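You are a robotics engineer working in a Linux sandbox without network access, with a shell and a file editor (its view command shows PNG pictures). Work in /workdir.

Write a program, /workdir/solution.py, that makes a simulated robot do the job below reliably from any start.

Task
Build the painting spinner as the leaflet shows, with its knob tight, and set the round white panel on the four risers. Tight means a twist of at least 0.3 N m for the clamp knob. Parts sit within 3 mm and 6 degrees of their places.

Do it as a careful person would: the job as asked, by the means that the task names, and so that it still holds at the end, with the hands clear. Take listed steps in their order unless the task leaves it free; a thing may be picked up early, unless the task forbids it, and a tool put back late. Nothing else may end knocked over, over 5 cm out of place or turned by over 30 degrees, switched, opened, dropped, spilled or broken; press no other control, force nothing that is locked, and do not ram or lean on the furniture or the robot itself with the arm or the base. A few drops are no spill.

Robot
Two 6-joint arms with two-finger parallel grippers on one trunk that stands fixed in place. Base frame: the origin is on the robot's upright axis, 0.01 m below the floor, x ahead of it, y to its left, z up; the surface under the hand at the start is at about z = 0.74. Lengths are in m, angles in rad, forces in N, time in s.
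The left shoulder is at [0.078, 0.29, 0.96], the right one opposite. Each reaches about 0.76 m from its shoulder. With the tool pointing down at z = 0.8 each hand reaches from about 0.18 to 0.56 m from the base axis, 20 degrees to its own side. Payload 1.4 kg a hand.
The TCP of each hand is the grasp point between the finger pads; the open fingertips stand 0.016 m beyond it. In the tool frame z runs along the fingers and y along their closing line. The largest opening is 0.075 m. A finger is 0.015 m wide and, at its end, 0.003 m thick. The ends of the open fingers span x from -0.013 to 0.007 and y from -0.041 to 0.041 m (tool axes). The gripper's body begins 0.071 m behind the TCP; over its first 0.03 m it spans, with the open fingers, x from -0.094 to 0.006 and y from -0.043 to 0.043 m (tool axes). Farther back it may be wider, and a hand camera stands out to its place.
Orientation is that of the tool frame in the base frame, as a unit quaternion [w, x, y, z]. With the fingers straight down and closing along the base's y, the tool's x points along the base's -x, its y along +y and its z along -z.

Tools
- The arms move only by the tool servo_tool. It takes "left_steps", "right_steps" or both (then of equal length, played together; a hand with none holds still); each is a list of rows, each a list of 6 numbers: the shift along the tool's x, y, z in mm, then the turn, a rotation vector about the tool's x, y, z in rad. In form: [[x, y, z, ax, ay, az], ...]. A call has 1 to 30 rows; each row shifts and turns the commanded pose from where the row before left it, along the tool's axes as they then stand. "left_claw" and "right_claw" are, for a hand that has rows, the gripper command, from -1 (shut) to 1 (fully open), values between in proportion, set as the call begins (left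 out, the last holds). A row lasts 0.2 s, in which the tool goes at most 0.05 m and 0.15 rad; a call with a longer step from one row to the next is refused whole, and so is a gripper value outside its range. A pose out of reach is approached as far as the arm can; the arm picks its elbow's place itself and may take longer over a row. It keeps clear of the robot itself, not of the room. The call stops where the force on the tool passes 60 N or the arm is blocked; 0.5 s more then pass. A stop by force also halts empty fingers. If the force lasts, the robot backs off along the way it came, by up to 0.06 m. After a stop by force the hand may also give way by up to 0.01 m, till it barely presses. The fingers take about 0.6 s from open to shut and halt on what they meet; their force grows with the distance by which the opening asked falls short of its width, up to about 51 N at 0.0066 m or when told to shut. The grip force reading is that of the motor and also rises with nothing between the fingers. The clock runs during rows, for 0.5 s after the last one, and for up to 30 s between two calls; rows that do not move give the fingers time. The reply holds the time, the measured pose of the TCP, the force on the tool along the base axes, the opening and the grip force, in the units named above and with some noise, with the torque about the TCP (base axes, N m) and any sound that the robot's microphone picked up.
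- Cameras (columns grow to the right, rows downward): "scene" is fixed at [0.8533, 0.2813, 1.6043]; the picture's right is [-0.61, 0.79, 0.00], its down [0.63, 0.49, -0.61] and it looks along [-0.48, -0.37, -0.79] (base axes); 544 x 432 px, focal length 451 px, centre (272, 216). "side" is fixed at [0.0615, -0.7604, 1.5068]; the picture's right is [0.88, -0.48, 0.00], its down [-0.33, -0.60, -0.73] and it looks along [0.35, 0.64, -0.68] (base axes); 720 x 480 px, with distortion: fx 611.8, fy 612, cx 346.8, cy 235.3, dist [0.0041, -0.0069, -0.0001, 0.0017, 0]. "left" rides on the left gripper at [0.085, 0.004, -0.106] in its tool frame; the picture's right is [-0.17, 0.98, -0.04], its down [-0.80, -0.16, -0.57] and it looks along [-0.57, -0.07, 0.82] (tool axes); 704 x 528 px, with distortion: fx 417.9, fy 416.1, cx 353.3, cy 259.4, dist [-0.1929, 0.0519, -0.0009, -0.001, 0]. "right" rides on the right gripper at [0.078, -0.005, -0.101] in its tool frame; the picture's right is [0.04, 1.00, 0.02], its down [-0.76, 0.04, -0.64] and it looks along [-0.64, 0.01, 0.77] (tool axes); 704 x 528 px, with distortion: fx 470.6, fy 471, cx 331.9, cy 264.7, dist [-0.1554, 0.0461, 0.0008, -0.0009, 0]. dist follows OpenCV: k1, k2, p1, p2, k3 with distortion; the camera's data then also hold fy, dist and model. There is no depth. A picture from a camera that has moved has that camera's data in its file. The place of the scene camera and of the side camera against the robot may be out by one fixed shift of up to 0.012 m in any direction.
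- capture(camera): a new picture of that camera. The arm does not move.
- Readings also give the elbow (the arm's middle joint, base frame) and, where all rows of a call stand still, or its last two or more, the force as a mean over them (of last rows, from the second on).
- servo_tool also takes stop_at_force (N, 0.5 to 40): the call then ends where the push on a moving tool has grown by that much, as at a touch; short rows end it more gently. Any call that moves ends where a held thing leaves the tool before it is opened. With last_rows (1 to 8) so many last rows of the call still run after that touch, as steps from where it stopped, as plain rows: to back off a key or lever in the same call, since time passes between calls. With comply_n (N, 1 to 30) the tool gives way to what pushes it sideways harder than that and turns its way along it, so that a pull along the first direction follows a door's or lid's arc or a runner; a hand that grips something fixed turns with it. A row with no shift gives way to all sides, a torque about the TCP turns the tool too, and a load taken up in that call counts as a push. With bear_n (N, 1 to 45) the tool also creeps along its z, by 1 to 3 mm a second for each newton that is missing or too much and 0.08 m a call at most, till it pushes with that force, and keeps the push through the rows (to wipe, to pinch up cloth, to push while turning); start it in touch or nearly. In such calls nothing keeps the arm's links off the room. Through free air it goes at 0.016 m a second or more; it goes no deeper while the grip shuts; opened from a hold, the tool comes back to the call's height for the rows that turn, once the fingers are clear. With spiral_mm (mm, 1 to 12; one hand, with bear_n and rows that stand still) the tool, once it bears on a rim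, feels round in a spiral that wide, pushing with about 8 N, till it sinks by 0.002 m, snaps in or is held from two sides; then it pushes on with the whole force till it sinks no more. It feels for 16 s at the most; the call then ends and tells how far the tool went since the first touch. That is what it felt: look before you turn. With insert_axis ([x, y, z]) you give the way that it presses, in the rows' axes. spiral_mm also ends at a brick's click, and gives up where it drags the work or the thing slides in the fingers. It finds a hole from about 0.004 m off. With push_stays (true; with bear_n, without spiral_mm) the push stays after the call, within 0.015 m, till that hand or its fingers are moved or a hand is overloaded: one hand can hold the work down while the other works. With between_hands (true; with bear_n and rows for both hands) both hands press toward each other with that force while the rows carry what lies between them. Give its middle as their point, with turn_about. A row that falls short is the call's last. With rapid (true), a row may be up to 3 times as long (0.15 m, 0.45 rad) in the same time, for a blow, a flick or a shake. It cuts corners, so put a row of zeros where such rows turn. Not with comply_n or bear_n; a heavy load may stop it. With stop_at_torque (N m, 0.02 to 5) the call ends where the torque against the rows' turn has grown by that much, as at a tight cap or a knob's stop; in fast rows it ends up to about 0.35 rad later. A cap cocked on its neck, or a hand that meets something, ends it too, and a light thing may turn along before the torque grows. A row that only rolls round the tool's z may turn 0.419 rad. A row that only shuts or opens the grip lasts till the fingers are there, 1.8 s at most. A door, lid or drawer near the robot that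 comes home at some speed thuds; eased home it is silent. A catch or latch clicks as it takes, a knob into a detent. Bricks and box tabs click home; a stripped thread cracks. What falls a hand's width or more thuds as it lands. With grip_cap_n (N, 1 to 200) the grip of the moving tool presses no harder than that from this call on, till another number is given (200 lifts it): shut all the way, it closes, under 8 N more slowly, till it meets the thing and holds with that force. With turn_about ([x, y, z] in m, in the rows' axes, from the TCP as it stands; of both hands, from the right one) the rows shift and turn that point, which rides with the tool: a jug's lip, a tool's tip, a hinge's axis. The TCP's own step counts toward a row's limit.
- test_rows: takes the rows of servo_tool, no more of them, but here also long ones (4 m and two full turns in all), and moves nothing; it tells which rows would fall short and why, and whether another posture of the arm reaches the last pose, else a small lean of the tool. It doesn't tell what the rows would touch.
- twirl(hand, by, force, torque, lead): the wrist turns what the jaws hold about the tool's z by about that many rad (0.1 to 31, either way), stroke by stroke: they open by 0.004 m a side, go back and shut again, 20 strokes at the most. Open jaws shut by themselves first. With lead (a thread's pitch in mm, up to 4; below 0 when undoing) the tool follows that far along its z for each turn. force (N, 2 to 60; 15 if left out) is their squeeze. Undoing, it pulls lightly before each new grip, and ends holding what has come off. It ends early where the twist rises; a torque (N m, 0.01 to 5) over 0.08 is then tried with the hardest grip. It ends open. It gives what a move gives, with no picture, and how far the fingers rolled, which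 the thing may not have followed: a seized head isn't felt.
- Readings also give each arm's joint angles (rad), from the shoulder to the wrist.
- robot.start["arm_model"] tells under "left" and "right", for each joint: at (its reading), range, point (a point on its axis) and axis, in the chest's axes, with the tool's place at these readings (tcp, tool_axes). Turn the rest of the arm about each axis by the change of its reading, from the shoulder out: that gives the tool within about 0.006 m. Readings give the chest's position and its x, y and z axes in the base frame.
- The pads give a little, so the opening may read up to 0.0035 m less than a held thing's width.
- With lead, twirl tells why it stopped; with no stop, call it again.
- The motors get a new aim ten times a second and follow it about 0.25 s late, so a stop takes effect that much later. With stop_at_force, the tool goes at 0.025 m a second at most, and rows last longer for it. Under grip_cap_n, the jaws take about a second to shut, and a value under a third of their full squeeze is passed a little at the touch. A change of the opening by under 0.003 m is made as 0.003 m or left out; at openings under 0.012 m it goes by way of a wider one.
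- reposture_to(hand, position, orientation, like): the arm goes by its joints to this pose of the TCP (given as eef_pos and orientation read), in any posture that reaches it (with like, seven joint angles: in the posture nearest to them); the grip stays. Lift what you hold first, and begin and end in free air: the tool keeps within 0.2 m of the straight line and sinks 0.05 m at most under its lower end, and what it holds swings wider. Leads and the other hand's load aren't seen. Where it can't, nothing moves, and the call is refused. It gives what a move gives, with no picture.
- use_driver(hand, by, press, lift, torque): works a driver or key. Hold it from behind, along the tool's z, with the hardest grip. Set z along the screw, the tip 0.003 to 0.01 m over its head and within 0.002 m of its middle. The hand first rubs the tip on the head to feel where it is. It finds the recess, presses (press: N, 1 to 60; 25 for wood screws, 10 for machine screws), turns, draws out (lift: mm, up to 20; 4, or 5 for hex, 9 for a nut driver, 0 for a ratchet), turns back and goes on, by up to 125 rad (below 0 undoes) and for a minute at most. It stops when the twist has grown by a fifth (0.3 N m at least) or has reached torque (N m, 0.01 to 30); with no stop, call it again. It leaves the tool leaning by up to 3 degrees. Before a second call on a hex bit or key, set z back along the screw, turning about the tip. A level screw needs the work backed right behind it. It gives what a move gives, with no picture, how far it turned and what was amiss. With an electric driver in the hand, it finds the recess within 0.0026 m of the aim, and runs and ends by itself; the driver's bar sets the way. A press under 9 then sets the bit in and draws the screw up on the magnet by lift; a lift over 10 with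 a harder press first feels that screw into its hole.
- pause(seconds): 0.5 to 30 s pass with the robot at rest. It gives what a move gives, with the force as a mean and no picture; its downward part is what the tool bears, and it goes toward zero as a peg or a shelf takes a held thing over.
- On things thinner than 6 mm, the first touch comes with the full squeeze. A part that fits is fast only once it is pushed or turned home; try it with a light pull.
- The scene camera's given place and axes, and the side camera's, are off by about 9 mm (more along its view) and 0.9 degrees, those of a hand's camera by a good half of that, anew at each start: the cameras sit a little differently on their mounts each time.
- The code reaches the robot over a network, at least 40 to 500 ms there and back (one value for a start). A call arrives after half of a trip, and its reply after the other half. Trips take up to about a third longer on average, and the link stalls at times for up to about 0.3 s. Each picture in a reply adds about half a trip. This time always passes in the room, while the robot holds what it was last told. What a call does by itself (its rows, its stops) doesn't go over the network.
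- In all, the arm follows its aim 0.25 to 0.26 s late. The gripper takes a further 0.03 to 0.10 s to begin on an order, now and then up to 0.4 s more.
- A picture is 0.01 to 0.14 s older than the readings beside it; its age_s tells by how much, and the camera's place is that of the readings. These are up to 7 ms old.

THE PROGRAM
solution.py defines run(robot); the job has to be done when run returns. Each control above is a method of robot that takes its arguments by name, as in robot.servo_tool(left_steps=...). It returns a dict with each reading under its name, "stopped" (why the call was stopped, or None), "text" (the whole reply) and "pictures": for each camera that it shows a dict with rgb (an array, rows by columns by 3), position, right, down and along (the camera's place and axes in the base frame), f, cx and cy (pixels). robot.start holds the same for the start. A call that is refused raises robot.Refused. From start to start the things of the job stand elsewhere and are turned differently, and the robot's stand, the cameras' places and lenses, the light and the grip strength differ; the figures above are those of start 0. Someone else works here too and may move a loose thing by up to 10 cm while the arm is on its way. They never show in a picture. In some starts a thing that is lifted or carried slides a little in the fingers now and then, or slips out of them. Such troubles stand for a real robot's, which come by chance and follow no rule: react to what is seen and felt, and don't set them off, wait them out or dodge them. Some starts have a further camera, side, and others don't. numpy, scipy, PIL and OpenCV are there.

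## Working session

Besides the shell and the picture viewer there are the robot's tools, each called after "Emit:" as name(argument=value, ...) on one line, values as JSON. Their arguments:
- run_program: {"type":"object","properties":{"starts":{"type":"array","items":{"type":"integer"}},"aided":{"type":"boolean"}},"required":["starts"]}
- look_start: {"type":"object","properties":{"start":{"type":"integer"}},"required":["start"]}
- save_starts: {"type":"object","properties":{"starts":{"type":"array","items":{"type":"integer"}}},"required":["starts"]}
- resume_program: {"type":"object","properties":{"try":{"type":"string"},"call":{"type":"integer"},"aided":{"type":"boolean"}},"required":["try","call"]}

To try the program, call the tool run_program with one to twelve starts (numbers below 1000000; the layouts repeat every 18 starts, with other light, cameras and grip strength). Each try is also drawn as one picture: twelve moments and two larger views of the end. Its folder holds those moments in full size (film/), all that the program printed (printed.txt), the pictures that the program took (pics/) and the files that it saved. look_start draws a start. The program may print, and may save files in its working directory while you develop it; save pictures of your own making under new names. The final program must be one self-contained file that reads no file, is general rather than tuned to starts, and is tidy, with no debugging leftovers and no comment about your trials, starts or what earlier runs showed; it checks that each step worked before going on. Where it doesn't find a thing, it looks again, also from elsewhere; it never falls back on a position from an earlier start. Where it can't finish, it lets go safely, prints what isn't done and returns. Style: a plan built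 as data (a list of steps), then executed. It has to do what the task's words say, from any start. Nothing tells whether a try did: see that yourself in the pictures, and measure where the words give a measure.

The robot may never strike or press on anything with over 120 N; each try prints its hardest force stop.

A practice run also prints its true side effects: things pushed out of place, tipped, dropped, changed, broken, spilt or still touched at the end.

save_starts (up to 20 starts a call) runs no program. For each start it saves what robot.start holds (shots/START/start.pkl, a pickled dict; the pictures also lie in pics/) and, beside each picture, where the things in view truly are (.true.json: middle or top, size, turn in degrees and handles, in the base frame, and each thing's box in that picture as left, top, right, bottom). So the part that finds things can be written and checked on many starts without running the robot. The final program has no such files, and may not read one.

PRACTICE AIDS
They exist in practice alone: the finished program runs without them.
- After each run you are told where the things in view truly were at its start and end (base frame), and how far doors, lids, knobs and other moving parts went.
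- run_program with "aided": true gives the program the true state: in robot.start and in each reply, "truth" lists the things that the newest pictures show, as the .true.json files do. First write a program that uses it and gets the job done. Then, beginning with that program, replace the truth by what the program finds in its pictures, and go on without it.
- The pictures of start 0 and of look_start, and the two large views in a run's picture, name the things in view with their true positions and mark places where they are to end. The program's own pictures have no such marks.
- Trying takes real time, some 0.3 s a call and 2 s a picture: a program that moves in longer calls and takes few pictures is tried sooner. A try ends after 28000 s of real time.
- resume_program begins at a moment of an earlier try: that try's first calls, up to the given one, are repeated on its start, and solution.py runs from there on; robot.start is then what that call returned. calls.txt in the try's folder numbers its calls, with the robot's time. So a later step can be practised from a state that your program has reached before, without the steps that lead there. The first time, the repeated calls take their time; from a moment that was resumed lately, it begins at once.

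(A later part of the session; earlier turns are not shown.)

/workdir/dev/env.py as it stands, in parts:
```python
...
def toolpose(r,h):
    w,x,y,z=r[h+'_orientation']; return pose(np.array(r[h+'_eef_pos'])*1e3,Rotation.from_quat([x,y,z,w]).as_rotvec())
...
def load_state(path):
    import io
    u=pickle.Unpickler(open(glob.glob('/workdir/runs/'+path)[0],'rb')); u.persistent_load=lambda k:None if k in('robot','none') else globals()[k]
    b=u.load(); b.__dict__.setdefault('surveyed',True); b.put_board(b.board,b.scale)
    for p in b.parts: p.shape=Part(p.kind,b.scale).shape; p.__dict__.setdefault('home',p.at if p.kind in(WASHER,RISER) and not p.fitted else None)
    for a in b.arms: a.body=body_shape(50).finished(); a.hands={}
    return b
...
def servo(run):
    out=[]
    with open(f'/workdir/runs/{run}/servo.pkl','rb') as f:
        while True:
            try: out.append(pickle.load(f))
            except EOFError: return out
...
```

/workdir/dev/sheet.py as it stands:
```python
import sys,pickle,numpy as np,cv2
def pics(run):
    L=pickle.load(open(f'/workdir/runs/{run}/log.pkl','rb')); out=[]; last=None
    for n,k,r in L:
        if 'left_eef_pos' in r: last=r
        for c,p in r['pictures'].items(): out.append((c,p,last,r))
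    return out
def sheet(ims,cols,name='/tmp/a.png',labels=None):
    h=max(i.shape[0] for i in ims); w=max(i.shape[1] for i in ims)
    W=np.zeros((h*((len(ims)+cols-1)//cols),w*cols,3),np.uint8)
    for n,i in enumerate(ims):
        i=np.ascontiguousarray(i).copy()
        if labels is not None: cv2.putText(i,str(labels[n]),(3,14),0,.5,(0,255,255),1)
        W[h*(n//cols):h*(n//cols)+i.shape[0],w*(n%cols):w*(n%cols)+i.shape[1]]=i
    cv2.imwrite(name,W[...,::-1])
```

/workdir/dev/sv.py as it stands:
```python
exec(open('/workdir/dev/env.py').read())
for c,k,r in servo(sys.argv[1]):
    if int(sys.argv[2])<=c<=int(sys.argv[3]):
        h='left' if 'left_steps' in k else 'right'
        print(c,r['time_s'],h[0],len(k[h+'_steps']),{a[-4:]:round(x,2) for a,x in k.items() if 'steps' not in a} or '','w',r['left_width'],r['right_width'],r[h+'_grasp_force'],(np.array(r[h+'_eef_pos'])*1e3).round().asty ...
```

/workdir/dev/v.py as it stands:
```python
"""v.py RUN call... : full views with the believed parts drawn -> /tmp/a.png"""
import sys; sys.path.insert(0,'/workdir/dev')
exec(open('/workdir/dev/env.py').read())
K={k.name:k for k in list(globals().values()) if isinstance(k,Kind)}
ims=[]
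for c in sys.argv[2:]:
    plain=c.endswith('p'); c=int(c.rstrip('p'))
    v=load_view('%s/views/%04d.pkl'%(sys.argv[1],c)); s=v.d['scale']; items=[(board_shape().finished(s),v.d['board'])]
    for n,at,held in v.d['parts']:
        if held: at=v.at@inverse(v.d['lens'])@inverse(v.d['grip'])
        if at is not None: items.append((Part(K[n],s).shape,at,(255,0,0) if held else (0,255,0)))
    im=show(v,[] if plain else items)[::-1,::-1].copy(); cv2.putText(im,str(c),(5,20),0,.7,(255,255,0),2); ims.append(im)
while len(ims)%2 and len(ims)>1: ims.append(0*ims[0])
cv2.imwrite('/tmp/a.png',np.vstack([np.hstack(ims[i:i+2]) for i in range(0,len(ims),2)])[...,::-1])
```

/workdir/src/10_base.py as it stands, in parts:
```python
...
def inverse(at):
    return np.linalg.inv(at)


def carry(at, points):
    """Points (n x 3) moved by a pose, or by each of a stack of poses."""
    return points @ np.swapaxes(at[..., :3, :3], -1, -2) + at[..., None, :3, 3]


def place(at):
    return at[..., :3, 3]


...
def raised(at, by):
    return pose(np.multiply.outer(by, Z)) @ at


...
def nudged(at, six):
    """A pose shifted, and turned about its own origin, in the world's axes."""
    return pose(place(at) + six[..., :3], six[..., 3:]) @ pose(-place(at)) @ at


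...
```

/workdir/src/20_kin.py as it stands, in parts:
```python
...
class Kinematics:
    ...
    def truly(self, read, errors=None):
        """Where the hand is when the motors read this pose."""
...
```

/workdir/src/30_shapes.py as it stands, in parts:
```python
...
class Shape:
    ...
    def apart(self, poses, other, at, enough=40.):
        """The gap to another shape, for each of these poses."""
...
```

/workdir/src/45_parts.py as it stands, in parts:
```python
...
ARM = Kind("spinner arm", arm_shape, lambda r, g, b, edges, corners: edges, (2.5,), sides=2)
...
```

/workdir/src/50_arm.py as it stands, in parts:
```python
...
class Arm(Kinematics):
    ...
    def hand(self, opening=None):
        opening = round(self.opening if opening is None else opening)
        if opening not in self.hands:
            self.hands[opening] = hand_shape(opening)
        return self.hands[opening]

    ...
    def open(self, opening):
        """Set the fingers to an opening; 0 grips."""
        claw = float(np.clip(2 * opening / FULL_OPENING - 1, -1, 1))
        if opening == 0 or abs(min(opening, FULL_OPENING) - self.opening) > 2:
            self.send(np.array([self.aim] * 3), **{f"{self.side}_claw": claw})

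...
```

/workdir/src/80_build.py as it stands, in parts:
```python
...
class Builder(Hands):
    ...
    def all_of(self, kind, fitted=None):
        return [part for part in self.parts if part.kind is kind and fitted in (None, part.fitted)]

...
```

```bash
cd /workdir && ls runs/031_start116/film; W=200 dev/tr 031_start116 530 720 "tie\| foot \| turn \| rotor \|sink\|gripped" | head -60; cat dev/harness.py
```

```text
00_0s.png
01_41s.png
02_82s.png
03_179s.png
04_247s.png
05_348s.png
06_482s.png
07_662s.png
08_862s.png
09_1067s.png
10_1247s.png
11_1426s.png
538 fit#63 seated riser sc .65 n199 [467.7 -218.1 870.] tilt .2 [.02 -.05 .16 -.24 -.04 0.] ['ri(466 -213 867 y45 t0)']
538 CHECKPOINT set riser 2 in its arm's middle hole wall 1760 cpu 119 rss 334
538 take riser right 1.53 lean 32.00 32.00
543 fit#64 confirm riser sc .76 n98 [402.3 -265.4 778.7] tilt .0 [.64 1.4 -.01] [.76]
552 fit#65 held riser sc .66 n58 [401.9 -266.1 802.] tilt .2 [.31 .11 -.72 -.01 0. .01]
557 fit#66 held riser sc .65 n88 [598.4 -173.8 900.6] tilt .1 [-.22 .04 .4 .12 .2 -.08]
557 lined [1.11 -2.2 30.78] ri(595 -167 897 y114 t0) fo(506 -123 789 y-89 t0) hu(506 -123 834 y-115 t0)
562 hover [.03 -.22 12.56] 10.22 ri(593 -165 878 y113 t0) fo(506 -123 789 y-89 t0)
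570 fit#67 seated riser sc .55 n182 [597.6 -171.3 869.8] tilt .0 [.14 .07 -.02 -.01 .02 0.] ['ri(595 -165 867 y113 t0)']
570 CHECKPOINT set riser 3 in its arm's middle hole wall 1827 cpu 129 rss 334
570 take riser right 3.58 lean 31.99 32.00
575 fit#68 confirm riser sc .71 n98 [452.4 -265.9 778.7] tilt .0 [-.34 .08 -.01] [.71]
581 ODD [('heard', 'thud')]
583 fit#69 held riser sc .62 n57 [452.1 -264.6 801.2] tilt .4 [-.83 .12 -.66 .15 -.27 -.09]
583 TROUBLE set riser 4 in its arm's middle hole the right arm has no clear way ['fit_part', 'insert', 'hover', 'travel', 'route']
583 CHECKPOINT trouble wall 1857 cpu 132 rss 334
591 take riser right .43 lean 31.90 31.91
596 fit#70 held riser sc .54 n94 [544.7 -68.1 902.8] tilt .2 [-.35 0 .61 .11 .43 -.07]
596 lined [1.54 -4.5 32.98] ri(541 -60 899 y-93 t1) fo(497 -144 789 y-86 t0) hu(497 -144 834 y-117 t0)
602 hover [-1.06 1.04 13.3] 10.22 ri(539 -55 879 y-93 t0) fo(497 -144 789 y-86 t0)
611 fit#71 seated riser sc .57 n177 [542.9 -63.6 869.8] tilt .2 [.02 .03 -.02 .16 -.07 0.] ['ri(539 -56 867 y-93 t0)']
611 CHECKPOINT set riser 4 in its arm's middle hole wall 1950 cpu 146 rss 334
620 fit#72 confirm panel sc .66 n579 [514.6 -429.4 808.2] tilt .2 [-.17 -.29 .04] [.66]
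620 take panel 1.13 4.50 ro(515 -423 805 y-100 t0)
623 fit#73 confirm panel sc .69 n61 [523.5 -427. 808.1] tilt .3 [8.94 2.37 -.07] [.69]
629 panel held 10.50 ro(515 -424 837 y-100 t3) [515.15 -430.28 840.68] 4.08
635 fit#74 panel panel sc .60 n329 [499.8 -150.7 922.1] tilt 15.7 [.03 -.19 -.49 .3 -.15 -0.] ['ro(497 -145 919 y-94 t16)' 'hu(497 -144 834 y-117 t0)']
639 hover ro(501 -142 916 y-94 t15) hu(497 -144 834 y-117 t0)
646 down ro(503 -141 900 y-94 t14) hu(497 -143 835 y-117 t2)
648 low ro(514 -157 876 y-107 t11) hu(497 -144 834 y-117 t0)
652 fit#75 seated panel sc .14 n312 [499.2 -150.2 886.1] tilt .2 [.12 .09 .02 .2 -.02 -0.] ['pa(514 -157 876 y-107 t11)']
662 fit#76 seated panel sc .00 n483 [499.8 -149.8 886.] tilt .3 [.05 .18 -.15 -.26 -.07 -0.] ['pa(514 -157 876 y-107 t11)']
662 TROUBLE lay the panel on the risers the panel doesn't sit in its place ['lay_panel', 'check_seated', 'inspect']
662 CHECKPOINT trouble wall 2096 cpu 164 rss 334
669 spin -15.00 right .60
672 TROUBLE lay the panel on the risers the spinner is not as expected ['lay_panel', 'with_best_turn', 'spin', 'reach_for', 'approach', 'refresh', 'sight_spinner', 'sight_rotor']
672 CHECKPOINT trouble wall 2127 cpu 173 rss 334
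681 spin -15.00 right .78
684 TROUBLE lay the panel on the risers the spinner is not as expected ['lay_panel', 'with_best_turn', 'spin', 'reach_for', 'approach', 'refresh', 'sight_spinner', 'sight_rotor']
684 CHECKPOINT trouble wall 2158 cpu 183 rss 334
693 spin -15.00 right 1.14
696 TROUBLE lay the panel on the risers the spinner is not as expected ['lay_panel', 'with_best_turn', 'spin', 'reach_for', 'approach', 'refresh', 'sight_spinner', 'sight_rotor']
696 CHECKPOINT trouble wall 2191 cpu 192 rss 334
705 spin -15.00 right 1.27
708 TROUBLE lay the panel on the risers the spinner is not as expected ['lay_panel', 'with_best_turn', 'spin', 'reach_for', 'approach', 'refresh', 'sight_spinner', 'sight_rotor']
708 CHECKPOINT trouble wall 2222 cpu 201 rss 334
717 spin -15.00 right 1.16
720 CHECKPOINT trouble wall 2249 cpu 208 rss 334

# ================================================================ development harness
import pickle as _pk, time as _tm, os as _os, traceback as _tb
np.set_printoptions(precision=2,suppress=True,linewidth=220)
class _D: calls=0; t=0; n=0; truth={}; f=None; last=None; bench=None; w0=_tm.time()
def trace(*a):
    if _D.f is None: _D.f=open('trace.txt','a')
    print('%d t%.0f'%(_D.calls,_D.t),*[('%.2f'%x if isinstance(x,float) else str(x).replace('\n','')) for x in a],file=_D.f,flush=True)
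def _show(v,items,z=1):
    im=cv2.resize(v.image.clip(0,255).astype(np.uint8),None,fx=z,fy=z,interpolation=cv2.INTER_CUBIC)
    for it in items:
        for u in v.outline(*it)[1]: cv2.circle(im,tuple(np.round(((u+.5)*z-.5)*16).astype(int).tolist()),11,(0,255,0),-1,cv2.LINE_AA,4)
    return im
def trace_view(b,v,f,g):
    _D.bench=b
    trace('view',v.arm.side[0],'sc %.2f n%d'%(f.score,f.count),'chg %.1f %.2f'%(norm(g[:3]),norm(g[3:])/DEG),'trim %.1f %.2f'%(norm(v.arm.trim[:3]),norm(v.arm.trim[3:])/DEG),'s%.4f'%b.scale)
    if not hasattr(v,'call'): v.call=_D.calls; v.pic=_D.pic
    _os.makedirs('views',exist_ok=True)
    _pk.dump(dict(pic={k:x for k,x in v.pic.items() if k!='rgb'},png=cv2.imencode('.png',v.pic['rgb'])[1],at=v.at,clear=cv2.imencode('.png',v.clear.astype(np.uint8))[1],board=b.board,scale=b.scale,side=v.arm.side,lens=v.arm.lens,read=v.read,grip=v.arm.grip,parts=[(p.kind.name,p.at,p is v.arm.load) for p in b.parts]),open('views/%04d.pkl'%v.call,'wb'))
def trace_fit(tag,views,part,f,*more):
    _D.n+=1; _os.makedirs('fits',exist_ok=True)
    trace('fit#%d'%_D.n,tag,part.kind.name,'sc %.2f n%d'%(f.score,f.count),place(f.at).round(1),'tilt %.1f'%(tilt(f.at)/DEG),*[np.array(m).T.ravel() for m in more])
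    v=views[-1]; p=place(f.at); z=float(np.clip(260/(2*min(part.shape.size*1.5+8,130)*v.focal[0]/norm(place(v.at)-p)),.37,4)); u=v.project(p[None])[0]
    im=cv2.getRectSubPix(_show(v,[(part.shape,f.at)],z),(260,260),tuple((np.clip(u,130/z,np.maximum(130/z,np.array(v.image.shape[1::-1])-130/z))*z).tolist()))[::-1,::-1].copy()
    cv2.putText(im,'%d c%d %s %.2f'%(_D.n,_D.calls,tag,f.score),(3,14),0,.5,(0,255,255),1); cv2.imwrite('fits/%03d.jpg'%_D.n,im[...,::-1])
def true_of(word,at=None):
    ts=[t for t in _D.last.get('truth',[]) if word in t['name']]
    if at is not None: ts=sorted(ts,key=lambda t:norm(np.array(t['centre'])*1e3-place(at))+abs(t['tilt']-tilt(at)/DEG)*(word=='arm'))[:1]
    return ' '.join('%s(%.0f %.0f %.0f y%.0f t%d)'%(word[:2],*np.array(t['centre'])*1e3,t['yaw'],t['tilt']) for t in ts)
class _Pk(_pk.Pickler):
    def persistent_id(s,o):
        if isinstance(o,_Robot): return 'robot'
        if isinstance(o,View): return 'none'
        if isinstance(o,Kind) or (isinstance(o,type) and globals().get(o.__name__) is o and o is not Rotation): return [k for k,v in globals().items() if v is o][0]
def checkpoint(b,tag=''):
    _os.makedirs('states',exist_ok=True)
    for a in b.arms: a.hands={}
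    b.tag=tag
    with open('states/%d.pkl'%_D.calls,'wb') as f: _Pk(f,2).dump(b)
    trace('CHECKPOINT',tag,'wall %.0f cpu %.0f rss %d'%(_tm.time()-_D.w0,_tm.process_time(),__import__('resource').getrusage(0).ru_maxrss>>10))
def restore(robot,blob):
    import io,base64,zlib
    u=_pk.Unpickler(io.BytesIO(zlib.decompress(base64.b64decode(blob)))); u.persistent_load=lambda k:robot if k=='robot' else None if k=='none' else globals()[k]
    b=u.load()
    for a in b.arms:
        if 'left_eef_pos' in robot.start: old=a.read; a.note(robot.start); trace('restored',gap(old,a.read))
    b.put_board(b.board,b.scale)
    for a in b.arms: a.body=body_shape(50).finished()
    for p in b.parts: p.shape=Part(p.kind,b.scale).shape; p.__dict__.setdefault('home',p.at if p.kind in(WASHER,RISER) and not p.fitted else None)
    return b
class _Robot:
    def __init__(s,r): s.r=r; s.start=r.start; s.Refused=r.Refused; _D.last=r.start
    def __getattr__(s,n):
        def call(**k):
            r=getattr(s.r,n)(**k); _D.calls+=1; _D.t=r.get('time_s',_D.t)
            if 'truth' in r:
                _D.last=r
                for t in r['truth']: _D.truth[t['name'],tuple(np.round(t['centre'],2))]=t
            if n=='servo_tool':
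                with open('servo.pkl','ab') as f: _pk.dump((_D.calls,k,{a:r[a] for a in r if a not in('text','truth','pictures')}),f)
            if n=='capture': _D.pic=r['pictures'][k['camera']]
            odd=[(a,r[a]) for a in r if not a.startswith(('left_','right_','chest','left joints','right joints')) and a not in('text','time_s','truth','pictures') and r[a]]
            if odd: trace('ODD',odd)
            extra=[l for l in r.get('text','').split('\n') if l.split(':')[0] not in r and n!='capture' and l.strip()]
            if extra: trace('TEXT',extra)
            return r
        return call
def resume(robot):
    b=restore(robot,STATE); n=getattr(b,'done',0)
    if getattr(b,'tag','')=='trouble': b.recover()
    for step in PLAN[n:STOP]:
        if not carry_out(b,*step): print('Not done',step[0]); break
        b.done=n=n+1; checkpoint(b,step[0])
    b.finish()
STOP=None
```

View /workdir/runs/031_start116/film.png

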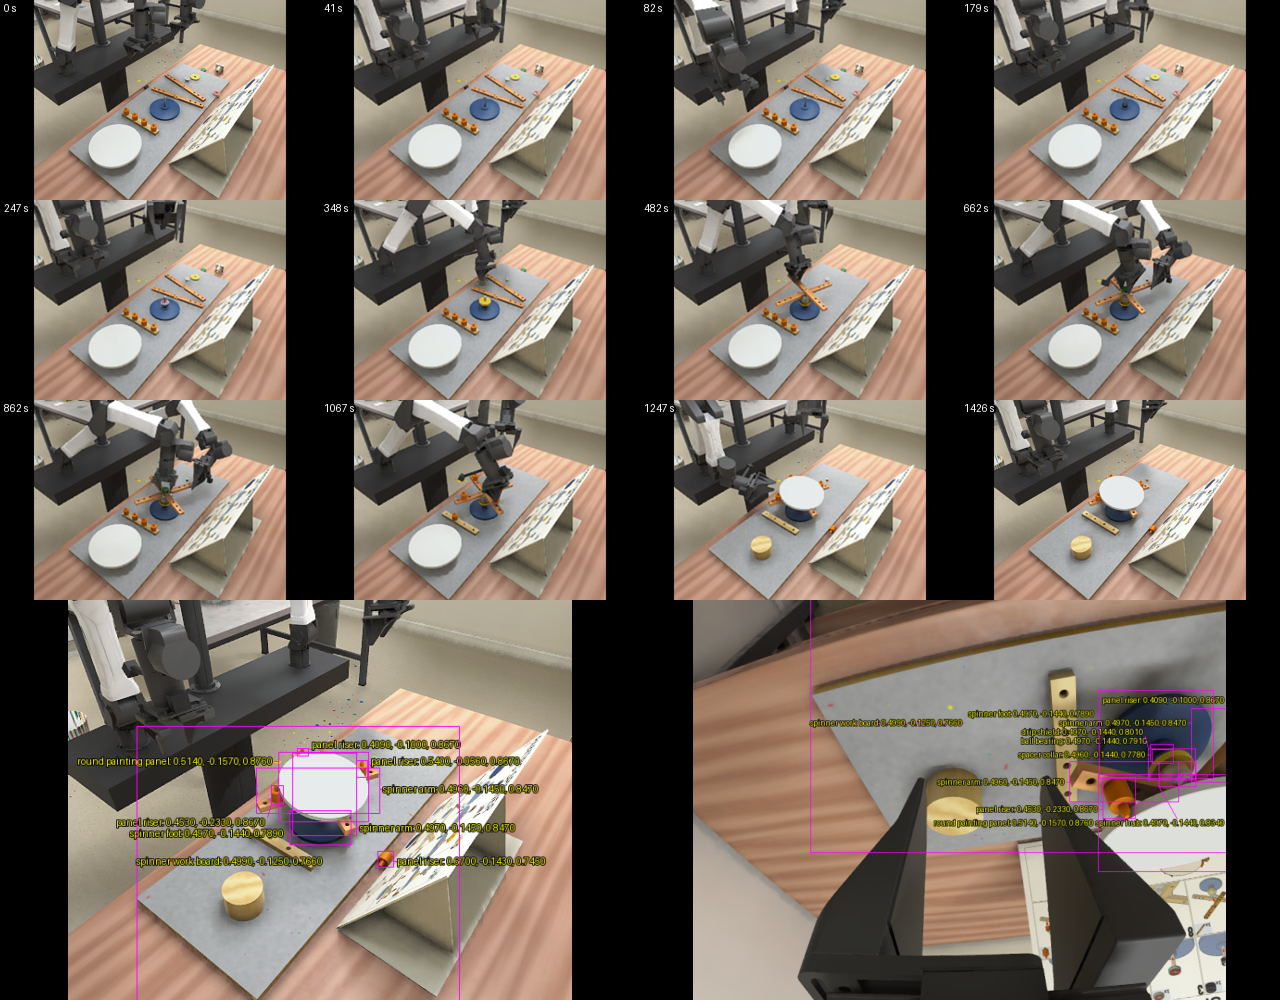

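```bash
cd /workdir/dev && python sv.py 031_start116 571 590; cat ../runs/031_start116/printed.txt | tail -20; python v.py 031_start116 575 583 586; grep -n "^57[0-9]\|^58[0-9]" ../runs/031_start116/trace.txt | cut -c1-200 | grep "foot\|rotor"
```

```text
571 1087.3 l 16  w 0.0751 0.0437 0.0 [308 341 987] [1.0, 0.3, 0.1]
572 1088.9 r 3 {'claw': 0.33} w 0.0751 0.0497 0.1 [ 594 -164  911] [-0.9, -0.1, -0.2]
573 1094.1 r 16  w 0.0751 0.0497 0.1 [ 476 -292  972] [0.2, -0.1, -0.3]
574 1096.1 r 6  w 0.0751 0.0497 0.1 [ 451 -287  826] [0.4, 0.5, 0.7]
576 1098.2 r 3 {'claw': 0.18} w 0.0751 0.0437 0.1 [ 451 -287  826] [-1.0, -0.3, 0.4]
577 1099.7 r 3  w 0.0751 0.0437 0.1 [ 453 -278  806] [-1.8, -0.8, 0.8]
578 1101.1 r 3  w 0.0751 0.0437 0.0 [ 454 -266  788] [0.0, 0.5, 0.3]
579 1102.3 r 2  w 0.0751 0.0437 0.1 [ 453 -265  784] [-1.0, 0.0, 1.5]
580 1103.5 r 2  w 0.0751 0.0437 0.1 [ 453 -265  784] [-0.8, -0.5, 0.8]
581 1105.2 r 3 {'claw': -1.0} w 0.0751 0.023 58.3 [ 453 -265  784] [0.2, -0.4, 1.7]
582 1106.9 r 5  w 0.0751 0.023 57.8 [ 453 -264  806] [0.5, -0.7, -0.8]
584 1110.4 r 8  w 0.0751 0.023 58.1 [ 454 -264  877] [0.5, 1.0, -6.6]
585 1115.5 r 21  w 0.0751 0.023 58.0 [ 306 -341  993] [-0.4, 0.0, -0.7]
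586 1119.3 l 15  w 0.0751 0.023 0.1 [451  10 971] [-2.2, 0.8, -0.7]
588 1121.5 l 4  w 0.0751 0.023 0.1 [409 -20 967] [2.2, -1.8, 0.7]
590 1123.9 l 5  w 0.0751 0.023 0.0 [385 -59 971] [-2.0, 1.7, -1.0]
Could not yet set riser 4 in its arm's middle hole: the right arm has no clear way
Could not yet lay the panel on the risers: the panel doesn't sit in its place
Could not yet lay the panel on the risers: the spinner is not as expected
Could not yet lay the panel on the risers: the spinner is not as expected
Could not yet lay the panel on the risers: the spinner is not as expected
Could not yet lay the panel on the risers: the spinner is not as expected
Could not yet lay the panel on the risers: the spinner's foot is not where it was
Not done: lay the panel on the risers
456:570 t1078 foot 0.00 0 [0. 0. 0.]
457:570 t1078 rotor 0.53 723 [-1.13  0.66  1.36 -0.01 -0.22  0.19] hu(506 -123 834 y-115 t0)Traceback (most recent call last):
  File "/workdir/dev/v.py", line 8, in <module>
    v=load_view('%s/views/%04d.pkl'%(sys.argv[1],c)); s=v.d['scale']; items=[(board_shape().finished(s),v.d['board'])]
  File "<string>", line 29, in load_view
IndexError: list index out of range
```

View /tmp/a.png

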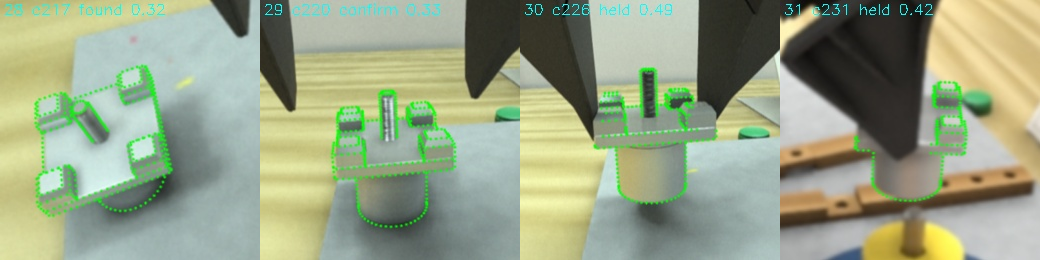

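```bash
cd /workdir/dev && ls ../runs/031_start116/pics | tail -5; ls ../runs/031_start116/views | sed -n '/056/,/060/p' | tr '\n' ' '; python v.py 031_start116 570 575 583 587; grep "^57[0-9] \|^58[0-9] \|^591" ../runs/031_start116/trace.txt | cut -c1-200 | grep "foot\|rotor"; cat v.py
```

```text
773_right.png
775_right.json
775_right.png
778_right.json
778_right.png
0569.pkl 0570.pkl 0575.pkl 0583.pkl 0587.pkl 0589.pkl 0591.pkl 0595.pkl 0596.pkl 0610.pkl 0611.pkl 0616.pkl 0618.pkl 0620.pkl 0623.pkl 0633.pkl 0635.pkl 0651.pkl 0652.pkl 0658.pkl 0660.pkl 0662.pkl 0665.pkl 0667.pkl 0669.pkl 0672.pkl 0677.pkl 0679.pkl 0681.pkl 0684.pkl 0689.pkl 0691.pkl 0693.pkl 0696.pkl 0701.pkl 0703.pkl 0705.pkl 0708.pkl 0713.pkl 0715.pkl 0717.pkl 0720.pkl 570 t1078 foot 0.00 0 [0. 0. 0.]
570 t1078 rotor 0.53 723 [-1.13  0.66  1.36 -0.01 -0.22  0.19] hu(506 -123 834 y-115 t0)
591 t1124 foot 0.51 439 [ -9.34 -21.64   0.34]
591 t1124 rotor 0.48 2400 [-0.46  0.23  0.84  0.05 -0.11 -1.7 ] hu(497 -144 834 y-117 t0)
"""v.py RUN call... : full views with the believed parts drawn -> /tmp/a.png"""
import sys; sys.path.insert(0,'/workdir/dev')
exec(open('/workdir/dev/env.py').read())
K={k.name:k for k in list(globals().values()) if isinstance(k,Kind)}
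ims=[]
for c in sys.argv[2:]:
    plain=c.endswith('p'); c=int(c.rstrip('p'))
    v=load_view('%s/views/%04d.pkl'%(sys.argv[1],c)); s=v.d['scale']; items=[(board_shape().finished(s),v.d['board'])]
    for n,at,held in v.d['parts']:
        if held: at=v.at@inverse(v.d['lens'])@inverse(v.d['grip'])
        if at is not None: items.append((Part(K[n],s).shape,at,(255,0,0) if held else (0,255,0)))
    im=show(v,[] if plain else items)[::-1,::-1].copy(); cv2.putText(im,str(c),(5,20),0,.7,(255,255,0),2); ims.append(im)
while len(ims)%2 and len(ims)>1: ims.append(0*ims[0])
cv2.imwrite('/tmp/a.png',np.vstack([np.hstack(ims[i:i+2]) for i in range(0,len(ims),2)])[...,::-1])
```

View /tmp/a.png

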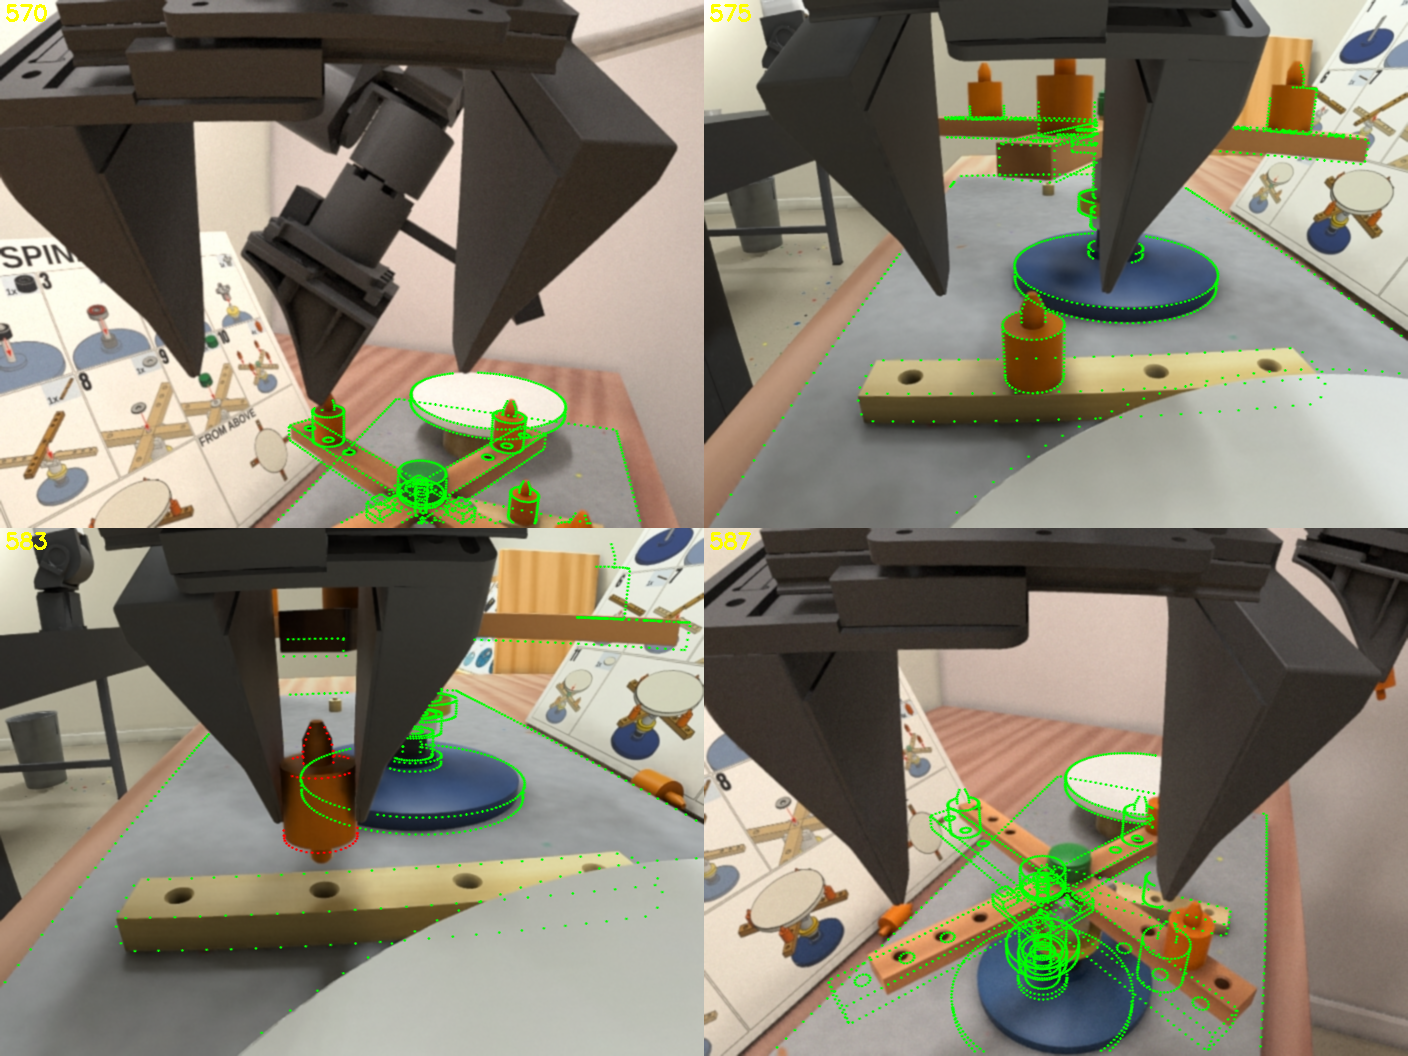

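```bash
cd /workdir/dev && cat > /tmp/t.py <<'EOF'
exec(open('/workdir/dev/env.py').read())
b=load_state('031_start116/states/583.pkl'); a=b.arms[0]
for c,k,r in servo('031_start116'):
    if 573<=c<=585 and 'right_steps' in k:
        t=nudged(a.truly(toolpose(r,'right')),a.trim); h=a.hand(r['right_width']*1000)
        print(c,place(t).round(),[(p.kind.name,round(float(h.apart(t[None],p.shape,p.at)[0]),1)) for p in b.parts if p is not a.load and h.apart(t[None],p.shape,p.at)[0]<25], r['right_ft_force'],r['right_moment'])
t=a.at
for up in range(0,80,10): print(up,[(p.kind.name,round(float(a.hand().apart(raised(t,up)[None],p.shape,p.at)[0]),1)) for p in b.parts if p is not a.load and a.hand().apart(raised(t,up)[None],p.shape,p.at)[0]<25])
for p in b.all_of(ARM): print(carry(inverse(raised(t,-22))@p.at,np.array([[150*b.scale*s,y,0] for s in(-1,1) for y in (-11,11)])).round())
EOF
python /tmp/t.py; cd ..; grep -H "TROUBLE" runs/02[56]*/trace.txt runs/03*/trace.txt | grep "where it was\|moved" | cut -c1-150
```

```text
573 [ 474. -300.  974.] [] [0.2, -0.1, -0.3] [0.0, 0.01, -0.04]
574 [ 450. -295.  829.] [('spinner arm', 19.1)] [0.4, 0.5, 0.7] [-0.03, -0.01, 0.0]
576 [ 450. -295.  829.] [('spinner arm', 17.5)] [-1.0, -0.3, 0.4] [0.01, 0.01, -0.02]
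577 [ 452. -286.  809.] [('panel', 23.7), ('spinner arm', 12.6)] [-1.8, -0.8, 0.8] [-0.01, 0.0, -0.01]
578 [ 453. -274.  791.] [('riser', 6.1), ('panel', 18.9), ('spinner arm', 9.2)] [0.0, 0.5, 0.3] [-0.02, 0.03, 0.01]
579 [ 452. -274.  786.] [('riser', 2.9), ('panel', 14.1), ('spinner arm', 9.3)] [-1.0, 0.0, 1.5] [0.02, 0.01, 0.03]
580 [ 452. -273.  786.] [('riser', 2.8), ('panel', 14.2), ('spinner arm', 8.9)] [-0.8, -0.5, 0.8] [0.0, 0.0, 0.02]
581 [ 452. -273.  787.] [('riser', 3.0), ('panel', 15.1), ('spinner arm', 2.0)] [0.2, -0.4, 1.7] [0.12, 0.18, -0.2]
582 [ 452. -272.  809.] [('riser', 21.4), ('spinner arm', 1.7)] [0.5, -0.7, -0.8] [-0.04, 0.0, 0.05]
584 [ 453. -273.  880.] [('spinner arm', 7.7)] [0.5, 1.0, -6.6] [-0.1, 0.0, 0.01]
585 [ 304. -344.  996.] [] [-0.4, 0.0, -0.7] [0.01, -0.02, 0.04]
0 [('riser', 21.4), ('spinner arm', 1.7)]
10 [('riser', 24.8), ('spinner arm', 1.7)]
20 [('spinner arm', 1.7)]
30 [('spinner arm', 1.7)]
40 [('spinner arm', 1.8)]
50 [('spinner arm', 1.8)]
60 [('spinner arm', 2.9)]
70 [('spinner arm', 7.3)]
[[-101. -174.  -12.]
 [-119. -183.   -1.]
 [-195.   81.   49.]
 [-212.   72.   60.]]
[[ -44.   -8.  -47.]
 [ -51.   12.  -42.]
 [-263. -114.   90.]
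 [-270.  -94.   94.]]
runs/026_start108/trace.txt:141 t284 TROUBLE put the drip shield on the bearing the drip shield is not where it was ['fit_part', 'take', 'reach_for', 
runs/026_start109/trace.txt:598 t1092 TROUBLE lay the panel on the risers the panel has moved ['lay_panel', 'take_panel']
runs/026_start109/trace.txt:616 t1132 TROUBLE lay the panel on the risers the panel has moved ['lay_panel', 'take_panel']
runs/026_start109/trace.txt:634 t1173 TROUBLE lay the panel on the risers the panel has moved ['lay_panel', 'take_panel']
runs/026_start112/trace.txt:90 t188 TROUBLE put the ball bearing on the collar the ball bearing is not where it was ['fit_part', 'take', 'reach_for', 
runs/026_start112/trace.txt:783 t1492 TROUBLE lay the panel on the risers the panel has moved ['lay_panel', 'take_panel']
runs/030_start115/trace.txt:86 t183 TROUBLE put the ball bearing on the collar the ball bearing is not where it was ['fit_part', 'take', 'reach_for', 
runs/030_start118/trace.txt:253 t464 TROUBLE put the washer on the stud the washer is not where it was ['fit_part', 'take', 'reach_for', 'approach', '
runs/030_start118/trace.txt:326 t645 TROUBLE put the washer on the stud the washer is not where it was ['fit_part', 'take', 'reach_for', 'approach', '
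runs/030_start118/trace.txt:429 t863 TROUBLE put the washer on the stud the spinner's foot is not where it was ['fit_part', 'insert', 'line_up', 'sigh
runs/030_start121/trace.txt:187 t344 TROUBLE lay an arm in the hub, notch up the spinner arm is not where it was ['fit_part', 'take', 'reach_for', 'ap
runs/030_start122/trace.txt:679 t1364 TROUBLE lay the panel on the risers the panel seems to have moved ['lay_panel', 'take_panel']
runs/031_start111/trace.txt:95 t217 TROUBLE put the ball bearing on the collar the ball bearing is not where it was ['fit_part', 'take', 'reach_for', 
runs/031_start116/trace.txt:720 t1422 TROUBLE lay the panel on the risers the spinner's foot is not where it was ['lay_panel', 'with_best_turn', 'spin
runs/031_start143/trace.txt:325 t503 TROUBLE screw the clamp knob tight the clamp knob is not where it was ['screw_on_knob', 'take', 'reach_for', 'app
```

```bash
cd /workdir && sed -n 1,100p src/30_shapes.py; export OMP_NUM_THREADS=1; (python dev/t_loose.py collar,bearing,knob,shield '026_start11[24]' '030_start11[08]' > /tmp/l1.txt 2>&1 &  python dev/t_loose.py collar,washer,riser '031_start1[12]*' > /tmp/l2.txt 2>&1; wait); cat /tmp/l1.txt /tmp/l2.txt | sed -E 's/ \| f m0\.[0-9]+ -?[0-9.]+\/[0-9]>(-[0-9.]+|0\.0[0-9]|0\.1[0-4])\/[0-9]//g'
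```

```text
# ---------------------------------------------------------------- shapes

def bounding_planes(corners):
    """The faces of a convex solid and of the box round it, each as outward normal and offset."""
    normals = np.vstack([np.eye(3), -np.eye(3)])
    box = np.c_[normals, -(corners @ normals.T).max(0)]
    return np.unique(np.vstack([ConvexHull(corners).equations, box]).round(4), axis=0)


class Shape:
    """A rigid thing: convex solids, and the edges by which a camera knows it."""

    def __init__(self, spacing=2.5):
        self.spacing = spacing
        self.points, self.runs = np.zeros((0, 3)), np.zeros((0, 3))
        self.rounds = np.zeros((0, 5))  # point on an upright axis, radius, slope of the wall
        self.solids = []

    def edge(self, points, runs):
        self.points = np.vstack([self.points, points])
        self.runs = np.vstack([self.runs, np.broadcast_to(runs, points.shape)])
        return self

    def steps(self, length):
        count = max(1, round(length / self.spacing))
        return (np.arange(count)[:, None] + .5) / count

    def line(self, a, b):
        a, b = np.array(a, float), np.array(b, float)
        return self.edge(a + self.steps(norm(b - a)) * (b - a), unit(b - a))

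    def circle(self, radius, z, x=0):
        out = level(2 * np.pi * self.steps(max(2 * np.pi * radius, 14 * self.spacing))[:, 0])
        return self.edge(out * radius + [x, 0, z], np.cross(Z, out))

    def solid(self, corners):
        self.solids.append(np.array(corners, float))
        return self

    def cone(self, r0, z0, r1, z1, middle=(0, 0), outlined=True):
        if outlined:
            low, high = np.array([*middle, z0, r0]), np.array([*middle, z1, r1])
            rows = low + self.steps(z1 - z0) * (high - low)
            self.rounds = np.vstack([self.rounds, np.c_[rows, np.full(len(rows), (r1 - r0) / (z1 - z0))]])
        out = level(np.arange(20) * np.pi / 10)
        return self.solid(np.vstack([out * r0 + [*middle, z0], out * r1 + [*middle, z1]]))

    def drum(self, radius, z0, z1):
        return self.cone(radius, z0, radius, z1).circle(radius, z0).circle(radius, z1)

    def box(self, low, high, outlined=True):
        corners = grid(*zip(low, high))
        for i, bit in product(range(8), (1, 2, 4)):
            if outlined and not i & bit:
                self.line(corners[i], corners[i | bit])
        return self.solid(corners)

    def join(self, other, at):
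        """Add another shape, turned about the upright axis or flipped."""
        self.edge(carry(at, other.points), other.runs @ at[:3, :3].T)
        self.rounds = np.vstack([self.rounds, np.c_[carry(at, other.rounds[:, :3]), other.rounds[:, 3:]]])
        self.solids += [carry(at, corners) for corners in other.solids]
        return self

    def finished(self, scale=1., lower=0.):
        """This shape lowered and scaled, with its faces and surface points worked out."""
        self.points = (self.points - lower * Z) * scale
        self.rounds = (self.rounds - [0, 0, lower, 0, 0]) * [scale, scale, scale, scale, 1]
        self.solids = [(corners - lower * Z) * scale for corners in self.solids]
        self.corners = np.vstack(self.solids)
        self.skin = np.vstack([self.corners, self.points[::3]])
        self.size = norm(self.corners, axis=1).max()
        self.faces = [bounding_planes(corners) for corners in self.solids]
        return self

    def hides(self, points, eye, margin=-.2):
        """Which points the solids, grown by the margin, hide from the eye."""
        hidden = np.zeros(len(points), bool)
        for faces in self.faces:
            here = points @ faces[:, :3].T + faces[:, 3] - margin
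            there = faces[:, :3] @ eye + faces[:, 3] - margin
            cut = here / (here - there + 1e-9)
            hidden |= (np.where(here > there, cut, 0).max(1).clip(0)
                       < np.where(here < there, cut, 1).min(1).clip(None, 1))
        return hidden

    def distance(self, points):
        """A lower bound on each point's distance from the solids, negative inside."""
        return np.min([(points @ f[:, :3].T + f[:, 3]).max(-1) for f in self.faces], axis=0)

    def apart(self, poses, other, at, enough=40.):
        """The gap to another shape, for each of these poses."""
        between = inverse(at) @ poses
        gaps = np.full(len(poses), enough)
        near = ((self.distance(place(inverse(between))) < other.size + enough)
                & (other.distance(place(between)) < self.size + enough))
        if near.any():
            gaps[near] = np.minimum(other.distance(carry(between[near], self.skin)).min(1),
                                    self.distance(carry(inverse(between[near]), other.skin)).min(1))
112 collar T m0.74 0.42/4>0.53/5 | f m0.34 0.29/3>0.35/4@174,74
112 bearing T m0.82 0.39/4>0.48/4 | f m0.31 0.09/1>0.16/3
112 knob T m0.27 0.35/4>0.40/4 | f m0.18 0.14/1>0.22/3@154,275 | f m0.16 0.18/3>0.18/3 | f m0.07 0.03/0>0.24/4@24,258
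112 shield T m0.50 0.50/4>0.56/4 | f m0.24 0.18/3>0.20/3 | f m0.12 0.20/3>0.26/5@143,267 | f m0.08 0.31/4>0.33/5@224,327 | f m0.06 0.24/4>0.24/4@194,263
114 collar T m0.90 0.54/5>0.57/5 | f m0.32 0.20/2>0.22/2@-231,239
114 bearing T m0.46 0.42/5>0.42/5 | f m0.33 0.15/2>0.21/3@-42,277 | f m0.26 0.20/3>0.20/3
114 knob T m0.27 0.61/5>0.60/5 | f m0.06 0.24/3>0.29/4@150,152
114 shield T m0.38 0.64/5>0.67/5 | f m0.05 0.20/4>0.20/4 | f m0.04 0.20/3>0.23/3@132,133
110 collar f m0.85 0.11/1>0.15/1 | T m0.80 0.54/5>0.54/5 | T m0.33 0.51/5>0.52/5 | f m0.31 0.14/2>0.15/4
110 bearing T m0.91 0.51/3>0.52/3 | f m0.31 0.16/3>0.19/3 | f m0.22 0.16/2>0.19/2
110 knob T m0.35 0.52/5>0.52/5 | T m0.10 0.15/2>0.23/3
110 shield T m0.82 0.68/5>0.68/5 | f m0.08 0.18/2>0.21/3@150,209 | f m0.07 0.17/2>0.26/3@146,164
118 collar T m0.75 0.57/5>0.59/5 | f m0.55 0.15/1>0.15/1 | f m0.41 0.15/1>0.21/4@126,394
118 bearing T m0.92 0.46/5>0.57/5 | f m0.34 0.15/2>0.16/3 | f m0.21 0.20/1>0.21/1@-217,360
118 knob T m0.40 0.53/4>0.60/4 | f m0.06 0.15/3>0.21/3@150,158
118 shield f m0.29 0.13/1>0.14/1 | T m0.27 0.48/4>0.57/4 | f m0.10 0.15/3>0.15/3
111 collar T m0.58 0.53/5>0.53/5 | f m0.39 0.18/2>0.19/2 | f m0.32 0.23/2>0.24/3@173,64 | f m0.31 0.13/2>0.17/3
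111 washer f m1.09 0.25/3>0.28/3@-182,299 | T m0.53 0.33/5>0.36/5 | f m0.37 0.19/2>0.19/2 | f m0.37 0.25/4>0.41/5@-167,62
111 riser T m0.35 0.07/1>0.08/0
116 collar T m0.79 0.32/5>0.34/5 | f m0.54 0.23/3>0.22/3@-23,453 | f m0.32 0.18/4>0.19/4 | f m0.31 0.43/1>0.42/1@-244,450
116 washer T m0.60 0.35/5>0.38/5 | f m0.52 0.30/4>0.29/4@-194,85 | f m0.30 0.35/5>0.46/5@149,271
116 riser T m0.37 0.13/3>0.15/3
120 collar f m0.90 0.12/1>0.11/1 | T m0.74 0.55/5>0.54/5 | f m0.30 0.24/5>0.24/5@-101,300
120 washer f m0.94 0.27/5>0.25/5@126,351 | T m0.62 0.29/4>0.33/5 | f m0.28 0.34/5>0.34/5@-99,299 | f m0.27 0.30/5>0.46/5@27,449 | f m0.26 0.43/5>0.46/5@202,15
120 riser T m0.38 0.10/1>0.15/2
124 collar T m0.92 0.59/5>0.60/5 | f m0.82 0.27/1>0.26/1@-200,520 | f m0.33 0.20/4>0.22/4@186,-1
124 washer f m0.93 0.18/3>0.18/4 | T m0.65 0.33/5>0.34/5 | f m0.38 0.28/3>0.44/5@-149,306 | f m0.32 0.15/2>0.17/2
124 riser T m0.27 0.14/2>0.20/2
128 collar T m0.65 0.51/5>0.52/5 | f m0.29 0.17/2>0.17/3 | f m0.27 0.14/2>0.22/4@-197,20
128 washer f m0.89 0.22/5>0.20/5@140,264 | T m0.57 0.32/5>0.35/5
128 riser T m0.35 0.12/2>0.17/2
```

```bash
cd /workdir; grep -H "TROUBLE\|thud\|stopped" runs/02[0-6]*/trace.txt runs/03*/trace.txt | grep -v "where it was\|moved" | cut -c6-170 | sed 's/\/trace.txt//' | awk -F: '{c[$1]++; if (c[$1]<=3) print}'
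```

```text
022_start1:125 t234 TROUBLE put the drip shield on the bearing there is no way to take the drip shield ['fit_part', 'fetch', 'make_way']
022_start1:136 t257 TROUBLE put the drip shield on the bearing there is no way to take the drip shield ['fit_part', 'fetch', 'make_way']
022_start1:143 t272 TROUBLE put the drip shield on the bearing there is no way to take the drip shield ['fit_part', 'fetch', 'make_way']
022_start8:176 t298 TROUBLE put the hub on the spindle there is no way to take the hub ['fit_part', 'fetch', 'make_way']
022_start8:186 t318 TROUBLE put the hub on the spindle there is no way to take the hub ['fit_part', 'fetch', 'make_way']
022_start8:193 t332 TROUBLE put the hub on the spindle there is no way to take the hub ['fit_part', 'fetch', 'make_way']
025_start12:136 t231 ODD [('stopped', 'stopped in row 10 (right hand): the held thing left the tool; the commanded pose is now the measured one'), ('heard'
025_start12:136 t231 HALT time_s: 231.2left_eef_pos: [0.3093, 0.3445, 0.9894]left_orientation: [0.091, -0.087, 0.992, 0.007]left_ft_force: [0.7, -0.3, 0.9]
025_start12:136 t231 TROUBLE put the ball bearing on the collar the right arm stopped short: stopped in row 10 (right hand): the held thing left the tool; 
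025_start16:271 t460 TROUBLE lay the other arm across it, notch down the spinner arm doesn't sit in its place ['fit_part', 'check_seated']
025_start3:501 t1016 TROUBLE set riser 2 in its arm's middle hole the left arm has no clear way ['fit_part', 'insert', 'hover', 'watch', 'face', 'travel']
025_start3:611 t1256 TROUBLE lay the panel on the risers the right arm stopped short: out of reach ['lay_panel', 'take_panel', 'push', 'sweep', 'send']
026_start108:86 t184 ODD [('stopped', 'stopped in row 1 (left hand): the held thing left the tool; the commanded pose is now the measured one'), ('stopped 
026_start108:86 t184 HALT time_s: 184.2left_eef_pos: [0.572, 0.1243, 0.7881]left_orientation: [0.307, 0.266, 0.909, -0.094]left_ft_force: [1.8, -0.2, -0.9]
026_start108:86 t184 TROUBLE put the ball bearing on the collar the left arm stopped short: stopped in row 1 (left hand): the held thing left the tool; the
026_start113:278 t446 TROUBLE lay the other arm across it, notch down the spinner arm doesn't sit in its place ['fit_part', 'check_seated']
026_start113:642 t1109 TROUBLE screw the clamp knob tight the right arm stopped short: out of reach ['screw_on_knob', 'open', 'send']
030_start110:330 t693 TROUBLE lay the other arm across it, notch down the spinner arm doesn't sit in its place ['fit_part', 'check_seated']
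030_start115:281 t531 TROUBLE lay the other arm across it, notch down the spinner arm doesn't sit in its place ['fit_part', 'check_seated']
030_start118:432 t874 TROUBLE put the washer on the stud the left hand met something ['recover', 'withdraw', 'glide']
030_start118:434 t879 TROUBLE put the washer on the stud the left hand met something ['recover', 'withdraw', 'glide']
030_start118:442 t894 TROUBLE put the washer on the stud there is no way to bring the washer to its place ['fit_part', 'fetch']
030_start119:232 t454 ODD [('stopped', 'stopped in row 5 (right hand): the held thing left the tool; the commanded pose is now the measured one'), ('stoppe
030_start119:232 t454 TROUBLE lay the other arm across it, notch down the right arm stopped short: stopped in row 5 (right hand): the held thing left the t
031_start116:581 t1105 ODD [('heard', 'thud')]
031_start116:583 t1107 TROUBLE set riser 4 in its arm's middle hole the right arm has no clear way ['fit_part', 'insert', 'hover', 'travel', 'route']
031_start116:662 t1272 TROUBLE lay the panel on the risers the panel doesn't sit in its place ['lay_panel', 'check_seated', 'inspect']
031_start120:250 t406 ODD [('stopped', 'stopped in row 12 (right hand): the held thing left the tool; the commanded pose is now the measured one'), ('stopp
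031_start120:250 t406 TROUBLE put the hub on the spindle the right arm stopped short: stopped in row 12 (right hand): the held thing left the tool; the com
031_start120:309 t507 TROUBLE put the hub on the spindle the hub is not to be seen ['fit_part', 'next_part', 'search', 'search']
031_start143:526 t914 TROUBLE set riser 1 in its arm's middle hole the left arm stopped short: out of reach ['fit_part', 'insert', 'hover', 'watch', 'face'
```

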